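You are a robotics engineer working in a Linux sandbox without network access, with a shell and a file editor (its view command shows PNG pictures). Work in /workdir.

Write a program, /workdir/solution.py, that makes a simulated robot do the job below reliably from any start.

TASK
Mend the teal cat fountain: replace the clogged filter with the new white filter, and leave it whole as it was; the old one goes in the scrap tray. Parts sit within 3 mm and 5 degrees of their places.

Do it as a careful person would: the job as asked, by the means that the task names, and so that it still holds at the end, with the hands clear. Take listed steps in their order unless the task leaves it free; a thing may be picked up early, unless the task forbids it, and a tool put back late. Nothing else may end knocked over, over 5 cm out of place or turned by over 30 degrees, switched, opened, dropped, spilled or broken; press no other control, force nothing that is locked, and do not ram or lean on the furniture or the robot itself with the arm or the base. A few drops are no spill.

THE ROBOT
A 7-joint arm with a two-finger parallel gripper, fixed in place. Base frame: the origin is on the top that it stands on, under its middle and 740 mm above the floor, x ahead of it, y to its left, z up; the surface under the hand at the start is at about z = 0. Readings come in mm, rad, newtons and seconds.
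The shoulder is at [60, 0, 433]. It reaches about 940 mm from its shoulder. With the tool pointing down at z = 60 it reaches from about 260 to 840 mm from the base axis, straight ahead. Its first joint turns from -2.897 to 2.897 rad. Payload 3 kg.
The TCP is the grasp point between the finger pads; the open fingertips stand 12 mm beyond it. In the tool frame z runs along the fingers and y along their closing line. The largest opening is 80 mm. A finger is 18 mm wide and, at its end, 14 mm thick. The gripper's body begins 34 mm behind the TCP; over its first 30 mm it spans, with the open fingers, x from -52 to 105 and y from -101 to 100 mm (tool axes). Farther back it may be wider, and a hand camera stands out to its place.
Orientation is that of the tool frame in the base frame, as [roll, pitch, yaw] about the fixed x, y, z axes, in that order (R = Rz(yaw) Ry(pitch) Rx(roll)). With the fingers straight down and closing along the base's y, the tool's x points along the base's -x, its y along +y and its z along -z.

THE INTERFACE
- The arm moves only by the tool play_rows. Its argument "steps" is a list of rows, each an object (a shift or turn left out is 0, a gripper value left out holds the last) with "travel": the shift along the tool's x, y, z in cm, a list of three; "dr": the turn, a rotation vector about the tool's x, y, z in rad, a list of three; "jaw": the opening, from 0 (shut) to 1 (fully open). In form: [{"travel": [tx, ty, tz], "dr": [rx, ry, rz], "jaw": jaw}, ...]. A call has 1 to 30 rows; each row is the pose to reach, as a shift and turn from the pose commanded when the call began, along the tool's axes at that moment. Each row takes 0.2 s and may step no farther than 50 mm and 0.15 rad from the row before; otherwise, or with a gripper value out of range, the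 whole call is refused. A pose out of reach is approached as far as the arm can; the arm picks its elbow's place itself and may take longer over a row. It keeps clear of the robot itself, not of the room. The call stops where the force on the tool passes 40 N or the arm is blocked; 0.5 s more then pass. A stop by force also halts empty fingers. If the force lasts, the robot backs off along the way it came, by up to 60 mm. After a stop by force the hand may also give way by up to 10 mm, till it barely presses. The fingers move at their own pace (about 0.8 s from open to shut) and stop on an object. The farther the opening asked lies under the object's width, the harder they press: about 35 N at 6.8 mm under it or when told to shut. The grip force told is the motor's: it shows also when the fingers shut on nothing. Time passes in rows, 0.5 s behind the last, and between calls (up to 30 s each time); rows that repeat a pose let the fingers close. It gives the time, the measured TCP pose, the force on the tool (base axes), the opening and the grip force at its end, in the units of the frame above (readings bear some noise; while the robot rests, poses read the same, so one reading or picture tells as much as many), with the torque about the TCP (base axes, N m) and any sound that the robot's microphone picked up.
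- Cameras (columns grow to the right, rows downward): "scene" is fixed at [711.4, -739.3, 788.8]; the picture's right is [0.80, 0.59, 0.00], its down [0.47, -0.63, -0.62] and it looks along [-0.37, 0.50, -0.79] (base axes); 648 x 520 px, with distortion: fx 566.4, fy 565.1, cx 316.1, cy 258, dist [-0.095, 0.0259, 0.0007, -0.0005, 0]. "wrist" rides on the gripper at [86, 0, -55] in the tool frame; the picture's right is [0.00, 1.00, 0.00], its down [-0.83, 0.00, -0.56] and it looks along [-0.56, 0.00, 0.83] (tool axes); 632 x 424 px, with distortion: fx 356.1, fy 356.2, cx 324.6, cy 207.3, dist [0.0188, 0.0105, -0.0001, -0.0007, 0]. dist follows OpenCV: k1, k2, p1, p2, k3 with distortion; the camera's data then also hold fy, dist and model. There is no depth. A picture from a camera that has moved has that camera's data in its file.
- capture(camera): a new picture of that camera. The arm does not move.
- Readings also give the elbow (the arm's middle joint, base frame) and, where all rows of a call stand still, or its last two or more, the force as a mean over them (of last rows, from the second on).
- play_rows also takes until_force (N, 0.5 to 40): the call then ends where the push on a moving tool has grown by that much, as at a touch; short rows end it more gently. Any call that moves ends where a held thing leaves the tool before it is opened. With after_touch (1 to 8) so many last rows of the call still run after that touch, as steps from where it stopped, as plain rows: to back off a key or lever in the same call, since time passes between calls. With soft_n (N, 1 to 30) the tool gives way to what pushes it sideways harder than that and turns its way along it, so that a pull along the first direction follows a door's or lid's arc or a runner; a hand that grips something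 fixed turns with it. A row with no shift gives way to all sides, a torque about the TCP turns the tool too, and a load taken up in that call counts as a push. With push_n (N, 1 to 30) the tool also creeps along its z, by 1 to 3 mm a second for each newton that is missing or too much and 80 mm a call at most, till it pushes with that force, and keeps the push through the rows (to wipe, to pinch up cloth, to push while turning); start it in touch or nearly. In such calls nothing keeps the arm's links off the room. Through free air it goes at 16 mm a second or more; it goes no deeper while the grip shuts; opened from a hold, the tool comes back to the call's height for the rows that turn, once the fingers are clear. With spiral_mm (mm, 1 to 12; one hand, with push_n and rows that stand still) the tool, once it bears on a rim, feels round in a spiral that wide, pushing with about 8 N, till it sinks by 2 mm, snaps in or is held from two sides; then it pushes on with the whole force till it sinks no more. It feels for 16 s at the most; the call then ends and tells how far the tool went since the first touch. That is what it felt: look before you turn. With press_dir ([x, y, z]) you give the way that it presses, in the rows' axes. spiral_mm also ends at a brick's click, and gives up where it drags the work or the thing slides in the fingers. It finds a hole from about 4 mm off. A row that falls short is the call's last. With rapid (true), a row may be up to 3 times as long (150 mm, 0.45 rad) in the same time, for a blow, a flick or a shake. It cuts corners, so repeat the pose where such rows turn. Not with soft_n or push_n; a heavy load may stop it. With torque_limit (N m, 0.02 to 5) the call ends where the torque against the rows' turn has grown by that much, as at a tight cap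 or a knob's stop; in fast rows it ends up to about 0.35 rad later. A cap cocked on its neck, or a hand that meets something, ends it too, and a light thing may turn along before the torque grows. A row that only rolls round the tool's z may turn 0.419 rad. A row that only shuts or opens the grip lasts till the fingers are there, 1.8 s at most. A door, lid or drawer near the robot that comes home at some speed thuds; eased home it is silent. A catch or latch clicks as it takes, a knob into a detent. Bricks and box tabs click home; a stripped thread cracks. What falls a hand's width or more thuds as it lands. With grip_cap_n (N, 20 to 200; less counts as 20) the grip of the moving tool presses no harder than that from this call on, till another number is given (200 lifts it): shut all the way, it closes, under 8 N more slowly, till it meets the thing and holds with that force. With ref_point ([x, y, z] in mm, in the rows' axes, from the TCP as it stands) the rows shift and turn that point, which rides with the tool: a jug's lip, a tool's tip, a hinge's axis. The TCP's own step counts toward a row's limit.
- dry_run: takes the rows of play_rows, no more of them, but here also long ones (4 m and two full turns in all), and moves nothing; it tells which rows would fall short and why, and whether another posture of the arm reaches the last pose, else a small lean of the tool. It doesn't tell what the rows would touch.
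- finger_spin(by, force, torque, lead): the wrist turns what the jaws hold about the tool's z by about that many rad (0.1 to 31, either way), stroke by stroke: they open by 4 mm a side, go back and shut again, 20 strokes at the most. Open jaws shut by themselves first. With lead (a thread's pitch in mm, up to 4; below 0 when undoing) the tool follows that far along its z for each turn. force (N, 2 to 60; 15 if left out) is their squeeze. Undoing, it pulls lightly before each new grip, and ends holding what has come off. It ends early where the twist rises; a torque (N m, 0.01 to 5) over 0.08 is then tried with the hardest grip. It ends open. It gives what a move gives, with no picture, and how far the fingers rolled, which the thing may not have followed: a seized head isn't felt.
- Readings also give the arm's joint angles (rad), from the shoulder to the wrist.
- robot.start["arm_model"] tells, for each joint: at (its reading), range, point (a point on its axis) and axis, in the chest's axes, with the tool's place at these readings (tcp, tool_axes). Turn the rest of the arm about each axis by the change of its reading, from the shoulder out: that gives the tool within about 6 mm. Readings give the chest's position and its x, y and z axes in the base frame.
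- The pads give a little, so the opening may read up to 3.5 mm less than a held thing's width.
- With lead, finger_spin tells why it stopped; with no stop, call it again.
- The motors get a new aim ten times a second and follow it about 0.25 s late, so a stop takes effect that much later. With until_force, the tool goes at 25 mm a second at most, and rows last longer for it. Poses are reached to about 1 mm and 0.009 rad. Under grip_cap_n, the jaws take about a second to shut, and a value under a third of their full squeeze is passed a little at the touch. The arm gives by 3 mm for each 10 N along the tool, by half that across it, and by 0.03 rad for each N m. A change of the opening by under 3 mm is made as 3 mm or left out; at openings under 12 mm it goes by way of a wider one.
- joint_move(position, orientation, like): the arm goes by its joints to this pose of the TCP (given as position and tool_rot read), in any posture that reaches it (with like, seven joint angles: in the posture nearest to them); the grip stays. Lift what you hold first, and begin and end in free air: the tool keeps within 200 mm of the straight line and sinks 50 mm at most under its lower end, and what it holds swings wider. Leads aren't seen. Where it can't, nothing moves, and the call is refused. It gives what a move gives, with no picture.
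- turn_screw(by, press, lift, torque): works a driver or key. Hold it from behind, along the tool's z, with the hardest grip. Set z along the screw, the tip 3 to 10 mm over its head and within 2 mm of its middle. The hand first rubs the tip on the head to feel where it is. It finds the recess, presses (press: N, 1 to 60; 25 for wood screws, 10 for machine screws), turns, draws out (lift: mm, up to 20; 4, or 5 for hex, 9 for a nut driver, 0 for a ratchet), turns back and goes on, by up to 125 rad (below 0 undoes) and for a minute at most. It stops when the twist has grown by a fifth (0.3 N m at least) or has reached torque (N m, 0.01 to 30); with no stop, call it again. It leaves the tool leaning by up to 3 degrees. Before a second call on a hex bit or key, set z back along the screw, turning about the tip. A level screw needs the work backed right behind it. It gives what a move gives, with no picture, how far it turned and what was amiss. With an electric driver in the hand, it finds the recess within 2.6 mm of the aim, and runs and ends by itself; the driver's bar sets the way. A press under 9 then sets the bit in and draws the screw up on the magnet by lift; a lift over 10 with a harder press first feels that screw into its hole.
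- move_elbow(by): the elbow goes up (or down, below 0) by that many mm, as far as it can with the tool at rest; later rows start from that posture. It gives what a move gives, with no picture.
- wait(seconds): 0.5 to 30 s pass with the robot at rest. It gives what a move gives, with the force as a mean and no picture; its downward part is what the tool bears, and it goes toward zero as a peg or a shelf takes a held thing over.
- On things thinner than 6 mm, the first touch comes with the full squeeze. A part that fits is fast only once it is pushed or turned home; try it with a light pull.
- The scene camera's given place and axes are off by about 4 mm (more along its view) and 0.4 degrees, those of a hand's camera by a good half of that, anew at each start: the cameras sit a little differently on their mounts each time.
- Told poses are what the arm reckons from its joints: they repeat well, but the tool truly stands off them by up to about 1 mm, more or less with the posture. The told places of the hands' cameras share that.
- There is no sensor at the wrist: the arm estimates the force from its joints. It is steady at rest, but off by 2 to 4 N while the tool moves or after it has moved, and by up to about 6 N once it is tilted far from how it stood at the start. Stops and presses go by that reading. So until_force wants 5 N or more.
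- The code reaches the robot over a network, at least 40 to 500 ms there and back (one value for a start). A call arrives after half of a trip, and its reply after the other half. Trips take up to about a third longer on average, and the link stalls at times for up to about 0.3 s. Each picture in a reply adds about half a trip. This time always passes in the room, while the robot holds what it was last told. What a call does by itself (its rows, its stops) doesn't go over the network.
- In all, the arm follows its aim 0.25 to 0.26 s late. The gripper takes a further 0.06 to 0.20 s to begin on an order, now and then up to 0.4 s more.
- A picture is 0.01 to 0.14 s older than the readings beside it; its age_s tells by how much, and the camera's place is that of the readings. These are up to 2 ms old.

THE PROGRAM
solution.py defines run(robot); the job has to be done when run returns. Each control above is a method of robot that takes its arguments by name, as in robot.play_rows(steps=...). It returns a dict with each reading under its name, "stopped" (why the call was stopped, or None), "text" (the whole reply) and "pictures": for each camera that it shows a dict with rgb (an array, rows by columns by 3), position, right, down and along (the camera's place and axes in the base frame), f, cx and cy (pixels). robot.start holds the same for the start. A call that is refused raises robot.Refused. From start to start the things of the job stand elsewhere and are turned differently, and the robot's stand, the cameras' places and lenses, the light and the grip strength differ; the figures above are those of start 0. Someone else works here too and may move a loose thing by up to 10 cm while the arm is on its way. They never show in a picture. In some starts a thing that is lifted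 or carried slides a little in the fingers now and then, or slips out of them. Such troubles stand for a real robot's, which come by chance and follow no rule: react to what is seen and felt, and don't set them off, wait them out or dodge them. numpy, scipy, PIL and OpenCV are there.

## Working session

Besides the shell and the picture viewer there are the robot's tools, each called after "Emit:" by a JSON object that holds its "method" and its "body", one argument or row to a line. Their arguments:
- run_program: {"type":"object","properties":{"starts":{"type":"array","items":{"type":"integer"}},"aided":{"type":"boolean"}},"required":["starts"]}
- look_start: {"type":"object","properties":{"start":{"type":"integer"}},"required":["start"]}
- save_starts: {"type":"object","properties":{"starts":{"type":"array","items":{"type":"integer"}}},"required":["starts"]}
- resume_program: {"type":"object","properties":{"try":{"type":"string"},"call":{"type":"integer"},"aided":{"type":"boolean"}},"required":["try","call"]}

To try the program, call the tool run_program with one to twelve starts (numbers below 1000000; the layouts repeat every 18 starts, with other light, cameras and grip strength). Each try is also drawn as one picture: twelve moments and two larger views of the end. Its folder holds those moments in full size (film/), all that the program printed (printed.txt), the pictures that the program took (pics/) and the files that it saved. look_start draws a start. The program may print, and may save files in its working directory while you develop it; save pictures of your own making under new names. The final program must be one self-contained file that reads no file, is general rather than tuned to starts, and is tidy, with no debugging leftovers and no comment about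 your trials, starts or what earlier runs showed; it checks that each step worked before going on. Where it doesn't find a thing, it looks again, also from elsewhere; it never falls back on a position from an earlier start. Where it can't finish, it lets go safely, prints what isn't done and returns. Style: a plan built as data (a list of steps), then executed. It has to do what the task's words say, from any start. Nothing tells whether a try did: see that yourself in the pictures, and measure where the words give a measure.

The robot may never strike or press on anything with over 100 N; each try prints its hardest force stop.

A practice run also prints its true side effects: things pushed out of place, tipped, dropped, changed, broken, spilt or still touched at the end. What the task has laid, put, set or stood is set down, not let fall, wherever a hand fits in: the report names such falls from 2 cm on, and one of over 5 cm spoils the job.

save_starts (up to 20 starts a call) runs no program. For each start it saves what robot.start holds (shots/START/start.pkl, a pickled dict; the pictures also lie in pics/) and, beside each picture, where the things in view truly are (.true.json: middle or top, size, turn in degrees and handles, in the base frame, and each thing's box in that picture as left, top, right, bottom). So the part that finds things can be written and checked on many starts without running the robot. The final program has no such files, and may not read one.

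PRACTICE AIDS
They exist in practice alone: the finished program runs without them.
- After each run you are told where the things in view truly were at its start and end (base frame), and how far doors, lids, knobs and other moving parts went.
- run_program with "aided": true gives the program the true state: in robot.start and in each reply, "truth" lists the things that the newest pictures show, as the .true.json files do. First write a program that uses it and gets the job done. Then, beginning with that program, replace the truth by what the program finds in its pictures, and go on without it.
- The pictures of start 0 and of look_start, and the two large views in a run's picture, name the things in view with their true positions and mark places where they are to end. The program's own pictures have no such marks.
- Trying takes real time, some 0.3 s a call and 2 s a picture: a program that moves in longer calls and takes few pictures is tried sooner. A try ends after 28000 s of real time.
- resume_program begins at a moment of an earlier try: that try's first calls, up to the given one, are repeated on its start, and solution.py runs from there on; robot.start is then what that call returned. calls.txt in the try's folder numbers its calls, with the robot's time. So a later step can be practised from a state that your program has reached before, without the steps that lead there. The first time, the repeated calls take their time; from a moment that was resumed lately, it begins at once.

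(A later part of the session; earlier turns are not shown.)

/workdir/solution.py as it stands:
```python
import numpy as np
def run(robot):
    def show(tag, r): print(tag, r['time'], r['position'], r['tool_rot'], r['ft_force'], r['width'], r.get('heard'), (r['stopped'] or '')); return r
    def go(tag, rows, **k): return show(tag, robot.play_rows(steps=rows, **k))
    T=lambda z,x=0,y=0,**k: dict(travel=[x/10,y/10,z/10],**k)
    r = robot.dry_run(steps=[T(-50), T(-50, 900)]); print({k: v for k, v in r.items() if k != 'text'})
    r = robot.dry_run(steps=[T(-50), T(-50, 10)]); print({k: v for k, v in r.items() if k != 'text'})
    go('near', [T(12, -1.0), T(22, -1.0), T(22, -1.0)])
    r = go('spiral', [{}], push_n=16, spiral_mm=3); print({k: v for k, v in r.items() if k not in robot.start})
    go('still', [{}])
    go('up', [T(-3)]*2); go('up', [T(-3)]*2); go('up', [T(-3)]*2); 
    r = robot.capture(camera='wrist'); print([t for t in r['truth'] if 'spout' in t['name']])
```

```bash
cd /workdir && ls && wc -l src/* && cat build.sh && cat src/a_head.py
```

```text
build.sh
dev
pics
runs
shots
solution.py
src
start0
  186 src/a_head.py
  290 src/b_vision.py
  177 src/c_arm.py
   78 src/d_bench.py
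  414 src/e_job.py
 1145 total
#!/bin/sh
cd /workdir; cat src/*.py > solution.py; [ "$1" = final ] || cat dev/wrap.py ${2:+dev/$2} >> solution.py; python -c "compile(open('solution.py').read(),'s','exec')"; wc -l solution.py
"""Replaces the clogged filter of the cat fountain.

The fountain is a loose stack on the basin's post: filter, pump cover, riser pipe, dish, spout.
The upper parts are set aside on free table, the filters are changed and the stack is built up again.
All parts are round, so each is found by fitting its profile to the edges in a picture.
Lengths are in mm, angles in rad, forces in N; places are in the base frame.
"""
from collections import namedtuple
from functools import cached_property, partial
from itertools import product

import cv2
import numpy as np
from scipy.optimize import least_squares
from scipy.spatial.transform import Rotation

# profile: (radius, height) corners; seat: height of its foot in the whole fountain; rests_on: the part
# below it; grip: height of the TCP over its foot; width: the opening that holds it; tint: its colour class.
Kind = namedtuple("Kind", "profile seat rests_on grip width tint")
RING = [(14.1, 0), (22, 0), (23.5, 1.4), (23.5, 30.4), (22.2, 31.8), (14.1, 31.8)]
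KINDS = {
    "basin": Kind([(0, 0), (84.3, 0), (93.6, 62.6), (89.4, 62.6), (79.9, 11.6), (75, 6.5), (32.4, 6.5),
                   (32.4, 9.6), (30, 9.6), (30, 6.5), (12.8, 6.5), (12.8, 37.3), (11.8, 38.7), (4.8, 38.7),
                   (4.8, 59.6), (3.7, 61.8), (0, 61.8)], 0, None, None, None, "teal"),
    "clogged filter": Kind(RING, 7, "basin", 29, 45.7, "brown"),
    "white filter": Kind(RING, 7, "basin", 28, 45.7, "pale"),
    "pump cover": Kind([(24.6, 0), (28.6, 0), (28.6, 36.8), (26.6, 38.9), (5.9, 38.9), (5.9, 36), (24.6, 36)],
                       7, "basin", 29, 56, "pale"),
    "riser pipe": Kind([(6, 0), (18.1, 0), (18.1, 2.3), (11.4, 2.9), (12.1, 27.5), (7.1, 27.5), (7.1, 60.2),
                        (5.9, 61.5), (3.7, 61.5), (3.7, 22), (6, 22)], 46.9, "basin", 42, 13.3, "pale"),
    "dish": Kind([(7.4, 0), (58, 0), (66.1, 12.4), (64.4, 12.4), (57, 1), (17, 1), (17, 18.3), (16, 19.5),
                  (7.4, 19.5)], 74.8, "riser pipe", 16, 32.9, "pale"),
    "spout": Kind([(7.5, 0), (16, 0), (16, 15.3), (13, 20.4), (2.7, 23.5), (2.7, 12), (7.5, 12)],
                  96.9, "riser pipe", 14, 31, "yellow"),
}
SNAPS = ("pump cover", "riser pipe", "spout")
TRAY_SIZE, TRAY_RIM, TRAY_FLOOR = (120, 100), 22, 4
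LEAFLET_HALF, LEAFLET_LEAN, LEAFLET_TOP = 210, 153, 265
PLATE_LOW, PLATE_HIGH = (-220, -160, 0), (135, 225, 100)
UP = np.array([0.0, 0.0, 1.0])


class Trouble(Exception):
    """A step did not work out and may be tried again."""


# ---------------------------------------------------------------- geometry

def unit(v):
    return v / np.maximum(np.linalg.norm(v, axis=-1, keepdims=True), 1e-9)


def spin(rotvec):
    return Rotation.from_rotvec(rotvec).as_matrix()


def wrap(angle):
    return (angle + np.pi) % (2 * np.pi) - np.pi


def bearing(point):
    return np.arctan2(point[1], point[0])


def at_height(point, z):
    return np.array([point[0], point[1], z], float)


def ring(radius, z, count):
    turn = 2 * np.pi * np.arange(count) / count
    return np.stack([radius * np.cos(turn), radius * np.sin(turn), np.full(count, float(z))], 1)


def disc(radius, step):
    """Level offsets on a square grid, out to the radius."""
    line = step * np.arange(-int(radius / step), int(radius / step) + 1)
    points = np.stack([*np.meshgrid(line, line), np.zeros((len(line),) * 2)], -1).reshape(-1, 3)
    return points[np.linalg.norm(points, axis=1) <= radius]


def peaks(points, scores, apart, count):
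    """Indices of the best scores whose points lie well apart."""
    scores, best = scores.astype(float), []
    while len(best) < count and len(scores) and scores.max() > 0:
        best.append(int(scores.argmax()))
        scores[np.linalg.norm(points - points[best[-1]], axis=1) < apart] = 0
    return best


class Body:
    """A round part, placed by the middle of its foot and the direction of its axis."""

    def __init__(self, name, foot, axis=UP):
        self.name, self.kind = name, KINDS[name]
        self.profile = np.array(self.kind.profile, float)
        self.radius, self.height = self.profile.max(0)
        self.foot, self.axis = np.array(foot, float), unit(np.array(axis, float))

    @property
    def middle(self):
        return self.point(self.height / 2)

    @property
    def tilt(self):
        return np.arccos(np.clip(self.axis[2], -1, 1))

    @cached_property
    def frame(self):
        side = np.eye(3)[np.argmin(np.abs(self.axis))]
        first = unit(side - self.axis * (side @ self.axis))
        return np.stack([first, np.cross(self.axis, first), self.axis], 1)

    @cached_property
    def cloud(self):
        """Points all over its surface."""
        rings = []
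        for here, there in zip(self.profile, np.roll(self.profile, -1, 0)):
            for r, z in np.linspace(here, there, 1 + int(np.linalg.norm(there - here) / 10), endpoint=False):
                rings.append(ring(r, z, max(8, int(r * 0.7))))
        return self.foot + np.concatenate(rings) @ self.frame.T

    def point(self, height):
        return self.foot + height * self.axis

    def moved(self, shift=np.zeros(3), turn=np.eye(3), pivot=np.zeros(3)):
        return Body(self.name, pivot + turn @ (self.foot - pivot) + shift, turn @ self.axis)

    def hides(self, points, eye):
        """Which of the points this body hides from the eye."""
        p, d = (points - self.foot) @ self.frame, (eye - points) @ self.frame
        (r0, z0), (r1, z1) = self.profile.T[:, :, None], np.roll(self.profile, -1, 0).T[:, :, None]
        flat = z1 == z0
        slope = (r1 - r0) / np.where(flat, 1, z1 - z0)
        rp, rd = r0 + slope * (p[:, 2] - z0), slope * d[:, 2]
        a = d[:, 0] ** 2 + d[:, 1] ** 2 - rd ** 2
        b = p[:, 0] * d[:, 0] + p[:, 1] * d[:, 1] - rp * rd
        c = p[:, 0] ** 2 + p[:, 1] ** 2 - rp ** 2
        with np.errstate(all="ignore"):
            t = (z0 - p[:, 2]) / d[:, 2]
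            r = np.hypot(p[:, 0] + t * d[:, 0], p[:, 1] + t * d[:, 1])
            hit = flat & (t > 0) & (t < 1) & ((r - r0) * (r - r1) <= 0)
            root = np.sqrt(b * b - a * c)
            for t in ((-b - root) / a, (-b + root) / a):
                z = p[:, 2] + t * d[:, 2]
                hit |= ~flat & (t > 0) & (t < 1) & ((z - z0) * (z - z1) <= 0)
        return hit.any(0)

    def edges(self, view, others=(), spacing=4.0):
        """Unhidden points of its creases and outlines, with their normals in the picture."""
        eye = (view.origin - self.foot) @ self.frame
        step = spacing * np.linalg.norm(eye) / view.focal[0]
        ahead = np.roll(self.profile, -1, 0)
        along = unit(ahead - self.profile)
        out = np.stack([along[:, 1], -along[:, 0]], 1)
        corner = unit(out + np.roll(out, 1, 0))
        rows = []
        for i, (r, z) in enumerate(self.profile):
            if r > 0:
                count = int(np.clip(2 * np.pi * r / step, 6, 160))
                turn = bearing(eye) + 2 * np.pi * (np.arange(count) + 0.5) / count
                rows.append(np.broadcast_arrays(turn, r, z, *corner[i], 1.0, 0.0, 0.0))
            count = int(np.linalg.norm(ahead[i] - self.profile[i]) / step)
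            if out[i, 0] > 0.05 and count:
                cosine = (r - out[i, 1] * (eye[2] - z) / out[i, 0]) / max(np.hypot(*eye[:2]), 1e-6)
                side = np.linspace(self.profile[i], ahead[i], 2 * count + 1)[1::2].T
                for sign in (-1, 1) if abs(cosine) < 1 else ():
                    turn = bearing(eye) + sign * np.arccos(cosine)
                    rows.append(np.broadcast_arrays(turn, *side, *out[i], 0.0, *along[i]))
        turn, r, z, out_r, out_z, around, run_r, run_z = np.concatenate(rows, 1)[:, :, None]
        radial = np.hstack([np.cos(turn), np.sin(turn), 0 * turn]) @ self.frame.T
        points = self.foot + radial * r + self.axis * z
        lifted = points + 0.15 * (radial * out_r + self.axis * out_z)
        tangent = np.cross(self.axis, radial) * around + radial * run_r + self.axis * run_z
        keep = np.arange(len(points))
        for body in (self, *others):
            keep = keep[~body.hides(lifted[keep], view.origin)]
        return points[keep], view.normals(points[keep], tangent[keep])


def leaflet_points(place, along, up):
    """Points of the leaflet's leaning sheet; place is (x, y, yaw) of the middle of its lower edge."""
    along, up = np.broadcast_arrays(along, up)
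    local = np.stack([along * LEAFLET_HALF, up * LEAFLET_LEAN, np.maximum(up, 0) * LEAFLET_TOP], -1)
    return local.reshape(-1, 3) @ spin(UP * place[2]).T + at_height(place, 0)
```

```bash
cd /workdir && cat src/b_vision.py
```

```text
# ---------------------------------------------------------------- vision

class View:
    """One picture with its camera model, its colour classes and its edge strengths."""

    BINS = 12

    def __init__(self, picture, mount=np.zeros(6)):
        self.rgb = np.ascontiguousarray(picture["rgb"], np.uint8)
        self.size = np.array(self.rgb.shape[1::-1])
        self.focal = np.array([picture["f"], picture.get("fy", picture["f"])], float)
        self.centre = np.array([picture["cx"], picture["cy"]], float)
        self.dist = np.array(picture.get("dist", np.zeros(5)), float)
        self.told_origin = np.array(picture["position"], float)
        axes = np.array([picture["right"], picture["down"], picture["along"]], float).T
        self.told_axes = Rotation.from_matrix(axes).as_matrix()
        self.remount(mount)
        tone = cv2.GaussianBlur(np.sqrt(self.rgb.astype(np.float32) + 8), (0, 0), 0.7)
        self.gx, self.gy = cv2.Sobel(tone, -1, 1, 0) / 8, cv2.Sobel(tone, -1, 0, 1) / 8
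        self.grain = max(0.03, float(np.median(np.linalg.norm(self.gx, axis=2))))
        self.covered = np.zeros(self.rgb.shape[:2], np.uint8)

    def remount(self, mount):
        """Corrects the told camera pose by a shift and a turn, both in the camera's axes."""
        self.origin = self.told_origin + self.told_axes @ mount[:3]
        self.axes = self.told_axes @ spin(mount[3:])

    def project(self, points):
        q = (points - self.origin) @ self.axes
        depth = np.maximum(q[..., 2], 1.0)
        x, y = np.clip(q[..., 0] / depth, -1.3, 1.3), np.clip(q[..., 1] / depth, -1.3, 1.3)
        k1, k2, p1, p2, k3 = self.dist
        r2 = x * x + y * y
        k = 1 + r2 * (k1 + r2 * (k2 + r2 * k3))
        bent = np.stack([x * k + 2 * p1 * x * y + p2 * (r2 + 2 * x * x),
                         y * k + p1 * (r2 + 2 * y * y) + 2 * p2 * x * y], -1)
        return bent * self.focal + self.centre

    def normals(self, points, tangents):
        run = unit(self.project(points + 0.1 * tangents) - self.project(points))
        return np.stack([run[:, 1], -run[:, 0]], 1)

    def pixel_size(self, point):
        return np.linalg.norm(point - self.origin) / self.focal[0]

    def cover(self, points):
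        """Leaves the convex hull of these points out of all searches."""
        cv2.fillConvexPoly(self.covered, cv2.convexHull(np.rint(self.project(points)).astype(np.int32)), 1)

    def pick(self, image, uv):
        px = np.clip(np.rint(uv), 0, self.size - 1).astype(np.int32)
        return image[px[..., 1], px[..., 0]]

    def shows(self, uv):
        return np.all((uv >= 3) & (uv <= self.size - 4), axis=-1) & (self.pick(self.covered, uv) == 0)

    def tinted(self, tint, points):
        """Which of the points are in view and of that colour class."""
        uv = self.project(points)
        return self.shows(uv) & self.pick(self.tints[tint], uv)

    @cached_property
    def tints(self):
        colour = cv2.GaussianBlur(self.rgb.astype(np.float32), (0, 0), 1.0) + 4
        light = colour.sum(2)
        r, g, b = np.moveaxis(colour, 2, 0) / light
        tints = {"table": (b - g > 0.025) & (r - g > -0.12 * (b - g)) & (r - b < 0.03) & (light > 45),
                 "teal": (g - r > 0.04) & (b - r > 0.04),
                 "red": (r - g > 0.24) & (r - b > 0.24) & (np.abs(g - b) < 0.35 * (r - g)),
                 "yellow": (g - b > 0.15) & (r - g > -0.01),
                 "brown": (g - b > 0.03) & (r - b > 0.03)}
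        tints["pale"] = np.ptp([r, g, b], axis=0) < 0.09
        tints["paper"] = ~tints["table"] & (light > 200)
        return tints

    def strength(self, gx, gy, nx, ny):
        """The gradient across an edge of this normal, and how clear that edge is from 0 to 1."""
        across = np.sqrt(np.einsum("...c,...c", *[gx * nx + gy * ny] * 2))
        along = np.sqrt(np.einsum("...c,...c", *[gy * nx - gx * ny] * 2))
        clear = np.maximum(across - 1.5 * along - self.grain, 0)
        return across, clear / (clear + 2.5 * self.grain)

    @cached_property
    def edge_maps(self):
        """Edge clearness for each direction, widened by a pixel, less that of mere clutter."""
        maps = []
        for angle in np.pi * np.arange(self.BINS, dtype=np.float32) / self.BINS:
            wide = cv2.dilate(self.strength(self.gx, self.gy, np.cos(angle), np.sin(angle))[1], np.ones((3, 3)))
            maps.append(wide - 0.6 * cv2.blur(wide, (15, 15)))
        return np.array(maps)

    def scan(self, points, normals, shifts):
        """How well the edge points meet the picture's edges under each shift."""
        uv = self.project(points + shifts[:, None])
        shown = self.shows(uv)
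        px = np.clip(np.rint(uv), 0, self.size - 1).astype(np.int32)
        bins = np.rint(np.arctan2(normals[:, 1], normals[:, 0]) * self.BINS / np.pi).astype(int) % self.BINS
        found = self.edge_maps[bins, px[..., 1], px[..., 0]] * shown
        return found.sum(1) / np.maximum(shown.sum(1), max(12, 0.5 * len(points)))

    def match(self, uv, normals, sigma):
        """For each point, the offset to the picture's edge near it, the trust in it and its clearness."""
        reach = np.ceil(2.5 * sigma + 1)
        offsets = np.arange(-reach, reach + 0.1, 0.5)
        probes = (uv[:, None] + offsets[:, None] * normals[:, None]).astype(np.float32)
        gx, gy = (cv2.remap(g, probes, None, cv2.INTER_LINEAR) for g in (self.gx, self.gy))
        across, clear = self.strength(gx, gy, *normals.T[:, :, None, None])
        left, mid, right = across[:, :-2], across[:, 1:-1], across[:, 2:]
        peak = (mid > left) & (mid >= right) & self.shows(uv)[:, None]
        where = offsets[1:-1] + 0.25 * peak * (left - right) / np.where(peak, left - 2 * mid + right, -1)
        weight = peak * clear[:, 1:-1] * np.exp(-0.5 * (where / sigma) ** 2)
        total = weight.sum(1)
        offset = (weight * where).sum(1) / np.maximum(total, 1e-9)
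        return offset, total / (total + 0.25) / (1 + (offset / sigma) ** 2), weight.max(1)

    def slopes(self, points, normals):
        """Pixels across the edge for each mm that a point moves along the base's axes."""
        uv = self.project(points)
        return np.stack([((self.project(points + 0.01 * e) - uv) * normals).sum(1) / 0.01 for e in np.eye(3)], 1)


Fit = namedtuple("Fit", "bodies score")


def outline(view, bodies, others=(), spacing=4.0):
    """The edge points and normals of a group of bodies."""
    found = [b.edges(view, [o for o in (*bodies, *others) if o is not b], spacing) for b in bodies]
    return tuple(np.concatenate(column) for column in zip(*found))


def agreement(view, bodies, others=()):
    """From 0 to 1, how clearly the picture shows these bodies just there."""
    points, normals = outline(view, bodies, others)
    uv = view.project(points)
    shown = view.shows(uv).sum()
    if shown < 12:
        return 0.0
    return float(view.match(uv, normals, 1.0)[2].sum() / max(shown, 0.4 * len(points)))


def refine(view, bodies, others, spread, frame=np.eye(3)):
    """Moves a group onto the picture's edges; spread is the expected shift and turn along the frame's axes."""
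    stiffness, done = 1 / np.array(spread, float) ** 2, np.zeros(6)
    for sigma in (2.0, 1.4, 1.0, 0.8):
        points, normals = outline(view, bodies, others)
        if len(points) < 12:
            break
        for _ in range(2):
            pivot = bodies[0].middle
            offset, trust, _ = view.match(view.project(points), normals, sigma)
            slope = view.slopes(points, normals)
            jac = np.hstack([slope @ frame, np.cross(points - pivot, slope) @ frame])
            step = np.linalg.solve(jac.T @ (jac * trust[:, None]) + np.diag(stiffness),
                                   jac.T @ (trust * offset) - stiffness * done)
            done += step
            shift, turn = frame @ step[:3], spin(frame @ step[3:])
            points = pivot + (points - pivot) @ turn.T + shift
            bodies = [b.moved(shift, turn, pivot) for b in bodies]
    return Fit(bodies, agreement(view, bodies, others))


STANDING = (5, 5, 0.3, 1e-4, 1e-4, 1e-4)


def colouring(view, body):
    """From 0 to 1, how much of the body has its own colour."""
    uv = view.project(0.85 * body.cloud + 0.15 * body.middle)
    shown = view.shows(uv)
    return float(view.pick(view.tints[body.kind.tint], uv)[shown].sum() / max(shown.sum(), 1))


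def search(view, bodies, others, radius, count=3, spread=STANDING):
    """The best fits of a group within the radius of where it is thought to be, best first."""
    first = bodies[0]
    pixel = view.pixel_size(first.middle)
    tile = max(12.0, 0.07 * pixel * view.focal[0])
    shifts, scores = [], []
    for centre in disc(radius + 0.7 * tile, 2 * tile):
        there = [b.moved(centre) for b in bodies]
        probes = there[0].cloud[::9]
        if not view.tinted(first.kind.tint, probes + disc(1.5 * tile, tile / 2)[:, None]).any():
            continue
        near = disc(1.45 * tile, 2.2 * view.pixel_size(there[0].middle))
        near = near[(np.abs(near).max(1) <= tile + pixel) & (np.linalg.norm(near + centre, axis=1) <= radius)]
        points, normals = outline(view, there, others, max(3.0, first.radius / pixel / 7))
        if len(near) and len(points):
            shifts.append(near + centre)
            scores.append(view.scan(points, normals, near))
    if not shifts:
        return []
    shifts, scores = np.concatenate(shifts), np.concatenate(scores)
    fits = [refine(view, [b.moved(shifts[i]) for b in bodies], others, spread)
            for i in peaks(shifts, scores, max(4 * pixel, radius / 15), count)]
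    return sorted(fits, key=lambda fit: -fit.score)


def calibrate(views, bodies):
    """The hand camera's error of mounting, from pictures of one standing group with the hand turned."""
    stiffness = 1 / np.array([3, 3, 3, 0.005, 0.005, 0.005, 10, 10]) ** 2
    known = np.zeros(8)
    lhs, rhs = np.diag(stiffness), np.zeros(8)
    for view in views:
        for fit in search(view, bodies, [], 16, 4, (5, 5, 3, 1e-4, 1e-4, 1e-4))[:1]:
            jac = np.hstack([-view.told_axes, np.zeros((3, 3)), np.eye(3)[:, :2]])
            lhs, rhs = lhs + 10 * jac.T @ jac, rhs + 10 * jac.T @ (fit.bodies[0].foot - bodies[0].foot)
    known += np.linalg.solve(lhs, rhs)
    for sigma in (2, 2, 1.5, 1, 1, 0.8, 0.8):
        lhs, rhs = np.diag(stiffness), -stiffness * known
        group = [b.moved(at_height(known[6:], 0)) for b in bodies]
        for view in views:
            view.remount(known[:6])
            points, normals = outline(view, group)
            offset, trust, _ = view.match(view.project(points), normals, sigma)
            slope = view.slopes(points, normals)
            jac = np.hstack([-slope @ view.told_axes, -np.cross(points - view.origin, slope) @ view.axes,
                             slope[:, :2]])
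            lhs, rhs = lhs + jac.T @ (jac * trust[:, None]), rhs + jac.T @ (trust * offset)
        known += np.linalg.solve(lhs, rhs)
    for view in views:
        view.remount(known[:6])
    return known[:6], [b.moved(at_height(known[6:], 0)) for b in bodies]


class Plan:
    """A grid on a level plane, for pictures laid out as seen from above."""

    def __init__(self, centre, half, cell, z=0.0):
        line = np.arange(-half, half + cell / 2, cell)
        x, y = np.meshgrid(centre[0] + line, centre[1] + line)
        self.cell, self.points = cell, np.stack([x, y, np.full_like(x, z)], -1)

    def of(self, tint, views):
        return np.any([view.tinted(tint, self.points) for view in views], axis=0)


def best_place(plan, image, template):
    """Where on the plan the image answers best to the template, and how well."""
    score = cv2.filter2D(image.astype(np.float32), -1, template.astype(np.float32), borderType=cv2.BORDER_CONSTANT)
    spot = np.unravel_index(score.argmax(), score.shape)
    return plan.points[spot][:2], score[spot]


def find_tray(view, near, half):
    """The tray's (x, y, yaw), as a red patch of its size, or None."""
    levels = [Plan(near, half, 3.0, z) for z in (TRAY_FLOOR, TRAY_RIM)]
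    red = np.array([plan.of("red", [view]) for plan in levels])
    shown = np.array([view.shows(view.project(plan.points)) for plan in levels])
    sides = 1.0 * red.all(0) - (shown & ~red).any(0)
    patch = Plan((0, 0), 93, 3.0).points
    best, most = None, 1.1
    for yaw in np.radians(np.arange(0, 180, 4)):
        beyond = (np.abs(patch @ spin(UP * yaw)[:, :2]) - np.array(TRAY_SIZE) / 2).max(-1)
        inside, outside = beyond < 0, (beyond >= 0) & (beyond < 12)
        spot, score = best_place(levels[0], sides, inside / inside.sum() - outside / outside.sum())
        if score > most:
            best, most = np.array([*spot, yaw]), score
    return best


def find_leaflet(views):
    """The leaflet's (x, y, yaw), as a sheet that rises from the table along an edge of its width, or None."""
    plan = Plan((0, 0), 1100, 8.0)
    table = plan.of("table", views)
    sides = table.astype(np.float32) - (plan.of("paper", views) & ~table)
    patch = Plan((0, 0), 272, plan.cell).points
    places, scores = [], []
    for yaw in np.radians(np.arange(0, 360, 3)):
        along, behind = np.moveaxis(patch @ spin(UP * yaw)[:, :2], -1, 0)
        along, back, front = np.abs(along), np.abs(behind - 16) < 12, np.abs(behind + 16) < 12
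        zones = ((front & (along < 260), 0.35), (back & (along < 200), -0.35), (back & (np.abs(along - 245) < 22), 0.3))
        spot, score = best_place(plan, sides, sum(share * zone / zone.sum() for zone, share in zones))
        places.append([*spot, yaw])
        scores.append(score)
    places, best, most = np.array(places), None, 0.12
    line = np.linspace(0.03, 0.97, 24)
    along = np.concatenate([2 * line - 1, 2 * line - 1, 0 * line - 1, 0 * line + 1])
    up = np.concatenate([0 * line, 0 * line + 1, line, line])
    level = np.arange(len(up)) < 2 * len(line)
    shifts = disc(36, 3)
    for i in peaks(places * [1, 1, 300], np.array(scores), 100, 5):
        for turn in np.radians(np.arange(-3, 3.1, 1)):
            place = places[i] + [0, 0, turn]
            points = leaflet_points(place, along, up)
            tangents = unit(leaflet_points(place, along + 0.01 * level, up + 0.01 * ~level) - points)
            score = scores[i] * np.max([v.scan(points, v.normals(points, tangents), shifts) for v in views], axis=0)
            if score.max() > most:
                best, most = place + shifts[score.argmax()], score.max()
    return best
```

```bash
cd /workdir && cat src/c_arm.py
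```

```text
# ---------------------------------------------------------------- arm

Pose = namedtuple("Pose", "position axes")
FULL_OPEN = 80.0


def pointing(yaw, lean=0.0):
    """Tool axes with the fingers down and the camera looking along yaw, the fingers leaned that way."""
    c, s = np.cos(yaw), np.sin(yaw)
    return np.array([[-c, -s, 0], [-s, c, 0], [0, 0, -1]]) @ spin([0, -lean, 0])


def heading(axes):
    return np.arctan2(-axes[0, 1], axes[1, 1])


def rotvec(matrix):
    return Rotation.from_matrix(matrix).as_rotvec()


def shifted(pose, by):
    return Pose(pose.position + by, pose.axes)


def backed(pose, by):
    return shifted(pose, -by * pose.axes[:, 2])


def between(start, end, share):
    return Pose(start.position + share * (end.position - start.position),
                spin(share * rotvec(end.axes @ start.axes.T)) @ start.axes)


def eased(length, turn):
    """Shares of a move, one for each row, slow at both ends; the last is repeated."""
    count = int(np.ceil(1.5 * max(length / 42, turn / 0.135, 0.1)))
    shares = np.append(np.arange(1, count + 1) / count, 1)
    return shares ** 2 * (3 - 2 * shares)


def span(start, end):
    return np.linalg.norm(end.position - start.position), np.linalg.norm(rotvec(end.axes @ start.axes.T))


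def line(start, end):
    return [between(start, end, share) for share in eased(*span(start, end))]


def finger_boxes(opening):
    """Boxes round the fingers, as lowest and highest corners in the tool frame."""
    half = opening / 2
    boxes = np.array([[[-9.5, half - 0.5, -9], [9.5, half + 18, 9.5]], [[-11, half + 6, -22], [11, half + 30, -7]],
                      [[-11, half + 11, -40], [11, half + 44, -20]]])
    return np.concatenate([boxes, np.sort(boxes * [1, -1, 1], axis=1)])


HAND_BOXES = np.array([[[-52, -101, -150], [105, 101, -34]], [[-130, -130, -320], [130, 130, -150]]], float)


def corners(box, pose):
    return pose.position + np.array(list(product(*box.T))) @ pose.axes.T


def gap(poses, boxes, points):
    """The least distance between the points and boxes that ride with the tool through the poses."""
    least = np.inf
    for pose in poses:
        local = ((points - pose.position) @ pose.axes).astype(np.float32)[:, None]
        outside = np.maximum(np.maximum(boxes[:, 0] - local, local - boxes[:, 1]), 0)
        least = min(least, np.einsum("pbc,pbc->pb", outside, outside).min(initial=np.inf))
    return np.sqrt(least)


class Arm:
    """Moves the tool, and keeps count of the commanded pose that the rows start from."""

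    FLANGE, WRIST_OFFSET, NEAREST, FARTHEST = 207, 88, 205, 708
    ROLLS = (-3.4, 1.85)

    def __init__(self, robot):
        self.robot, self.reading = robot, robot.start
        chest = np.array(self.reading["chest axes"]).T
        self.shoulder = self.reading["chest position"] + chest @ self.reading["arm_model"]["point"][1]
        self.aim, self.heard = self.pose, ""

    def play(self, rows, **options):
        self.reading = self.robot.play_rows(steps=rows, **options)
        self.heard += str(self.reading.get("heard", ""))

    @property
    def pose(self):
        return Pose(np.array(self.reading["position"], float),
                    Rotation.from_euler("xyz", self.reading["tool_rot"]).as_matrix())

    @property
    def width(self):
        return self.reading["width"]

    def polar(self, point):
        offset = point[:2] - self.shoulder[:2]
        return np.linalg.norm(offset), bearing(offset)

    def roll(self, pose):
        """The last joint's angle at this pose, with the arm in an upright plane."""
        middle = np.mean(self.ROLLS)
        return middle + wrap(self.polar(pose.position)[1] - heading(pose.axes) - middle)

    def stretch(self, pose):
        """The distance from the shoulder to the wrist at this pose."""
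        along = pose.axes[:, 2]
        flange = pose.position - self.FLANGE * along - self.shoulder
        out = at_height(flange, 0)
        return np.linalg.norm(flange - self.WRIST_OFFSET * unit(out - along * (out @ along)))

    def reaches(self, pose):
        return self.NEAREST < self.stretch(pose) < self.FARTHEST and self.ROLLS[0] < self.roll(pose) < self.ROLLS[1]

    def arc(self, start, end):
        """A level move round the shoulder that keeps the last joint within its range."""
        (r0, b0), (r1, b1) = self.polar(start.position), self.polar(end.position)
        twist = b1 - b0 - self.roll(end) + self.roll(start)
        rest = rotvec(end.axes @ (spin(UP * twist) @ start.axes).T)
        poses = []
        for share in eased(np.hypot(r1 - r0, max(r0, r1) * (b1 - b0)), abs(twist) + np.linalg.norm(rest)):
            r, b = r0 + share * (r1 - r0), b0 + share * (b1 - b0)
            position = at_height(self.shoulder + r * np.array([np.cos(b), np.sin(b), 0]), start.position[2])
            poses.append(Pose(position, spin(share * rest) @ spin(UP * share * twist) @ start.axes))
        return poses

    def route(self, goal, height):
        """Up to the height, round to above the goal and down to it."""
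        first, last = (Pose(at_height(pose.position, height), pose.axes) for pose in (self.aim, goal))
        up = line(self.aim, first) if height > self.aim.position[2] + 1 else []
        down = line(last, goal) if height > goal.position[2] + 1 else []
        return up + self.arc(first, last) + down

    def follow(self, poses, opening=None, **options):
        """Plays the poses as rows and tells whether the last was reached."""
        for first in range(0, len(poses), 22):
            batch, start = poses[first:first + 22], self.aim
            rows = [{"travel": ((pose.position - start.position) @ start.axes / 10).tolist(),
                     "dr": rotvec(start.axes.T @ pose.axes).tolist()} for pose in batch]
            if opening is not None:
                rows[0]["jaw"] = float(np.clip(opening / FULL_OPEN, 0, 1))
            self.play(rows, **options)
            stop, (missed, turned) = self.reading["stopped"] or "", span(batch[-1], self.pose)
            if "row's line" in stop and "until_force" in options:
                way = unit(batch[-1].position - [start, *batch][-2].position)
                self.aim = shifted(batch[-1], way * ((self.pose.position - batch[-1].position) @ way))
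                return False
            if stop or missed > 4 or turned > 0.04:
                self.aim = self.pose
                return False
            self.aim = between(batch[-1], self.pose, 0.2)
        return True

    def feel(self, start, goal, opening=None, force=6.0):
        """Goes slowly to the start and on toward the goal, till it touches something."""
        poses = []
        for here, there in ((self.aim, start), (start, goal)):
            length, turn = span(here, there)
            count = int(np.ceil(max(length / 4.8, turn / 0.03, 0.1)))
            poses += [between(here, there, (k + 1) / count) for k in range(count)]
        self.follow(poses, opening, until_force=force)

    def press(self, depth):
        """Pushes down by aiming that much deeper for a moment."""
        here = Pose(at_height(self.aim.position, self.pose.position[2]), self.aim.axes)
        self.follow([shifted(here, -UP * depth)] * 3 + [here] * 2)

    def grip(self, opening):
        self.follow([self.aim] * 2, opening)

    def look(self, camera, mount=np.zeros(6)):
        return View(self.robot.capture(camera=camera)["pictures"][camera], mount)
```

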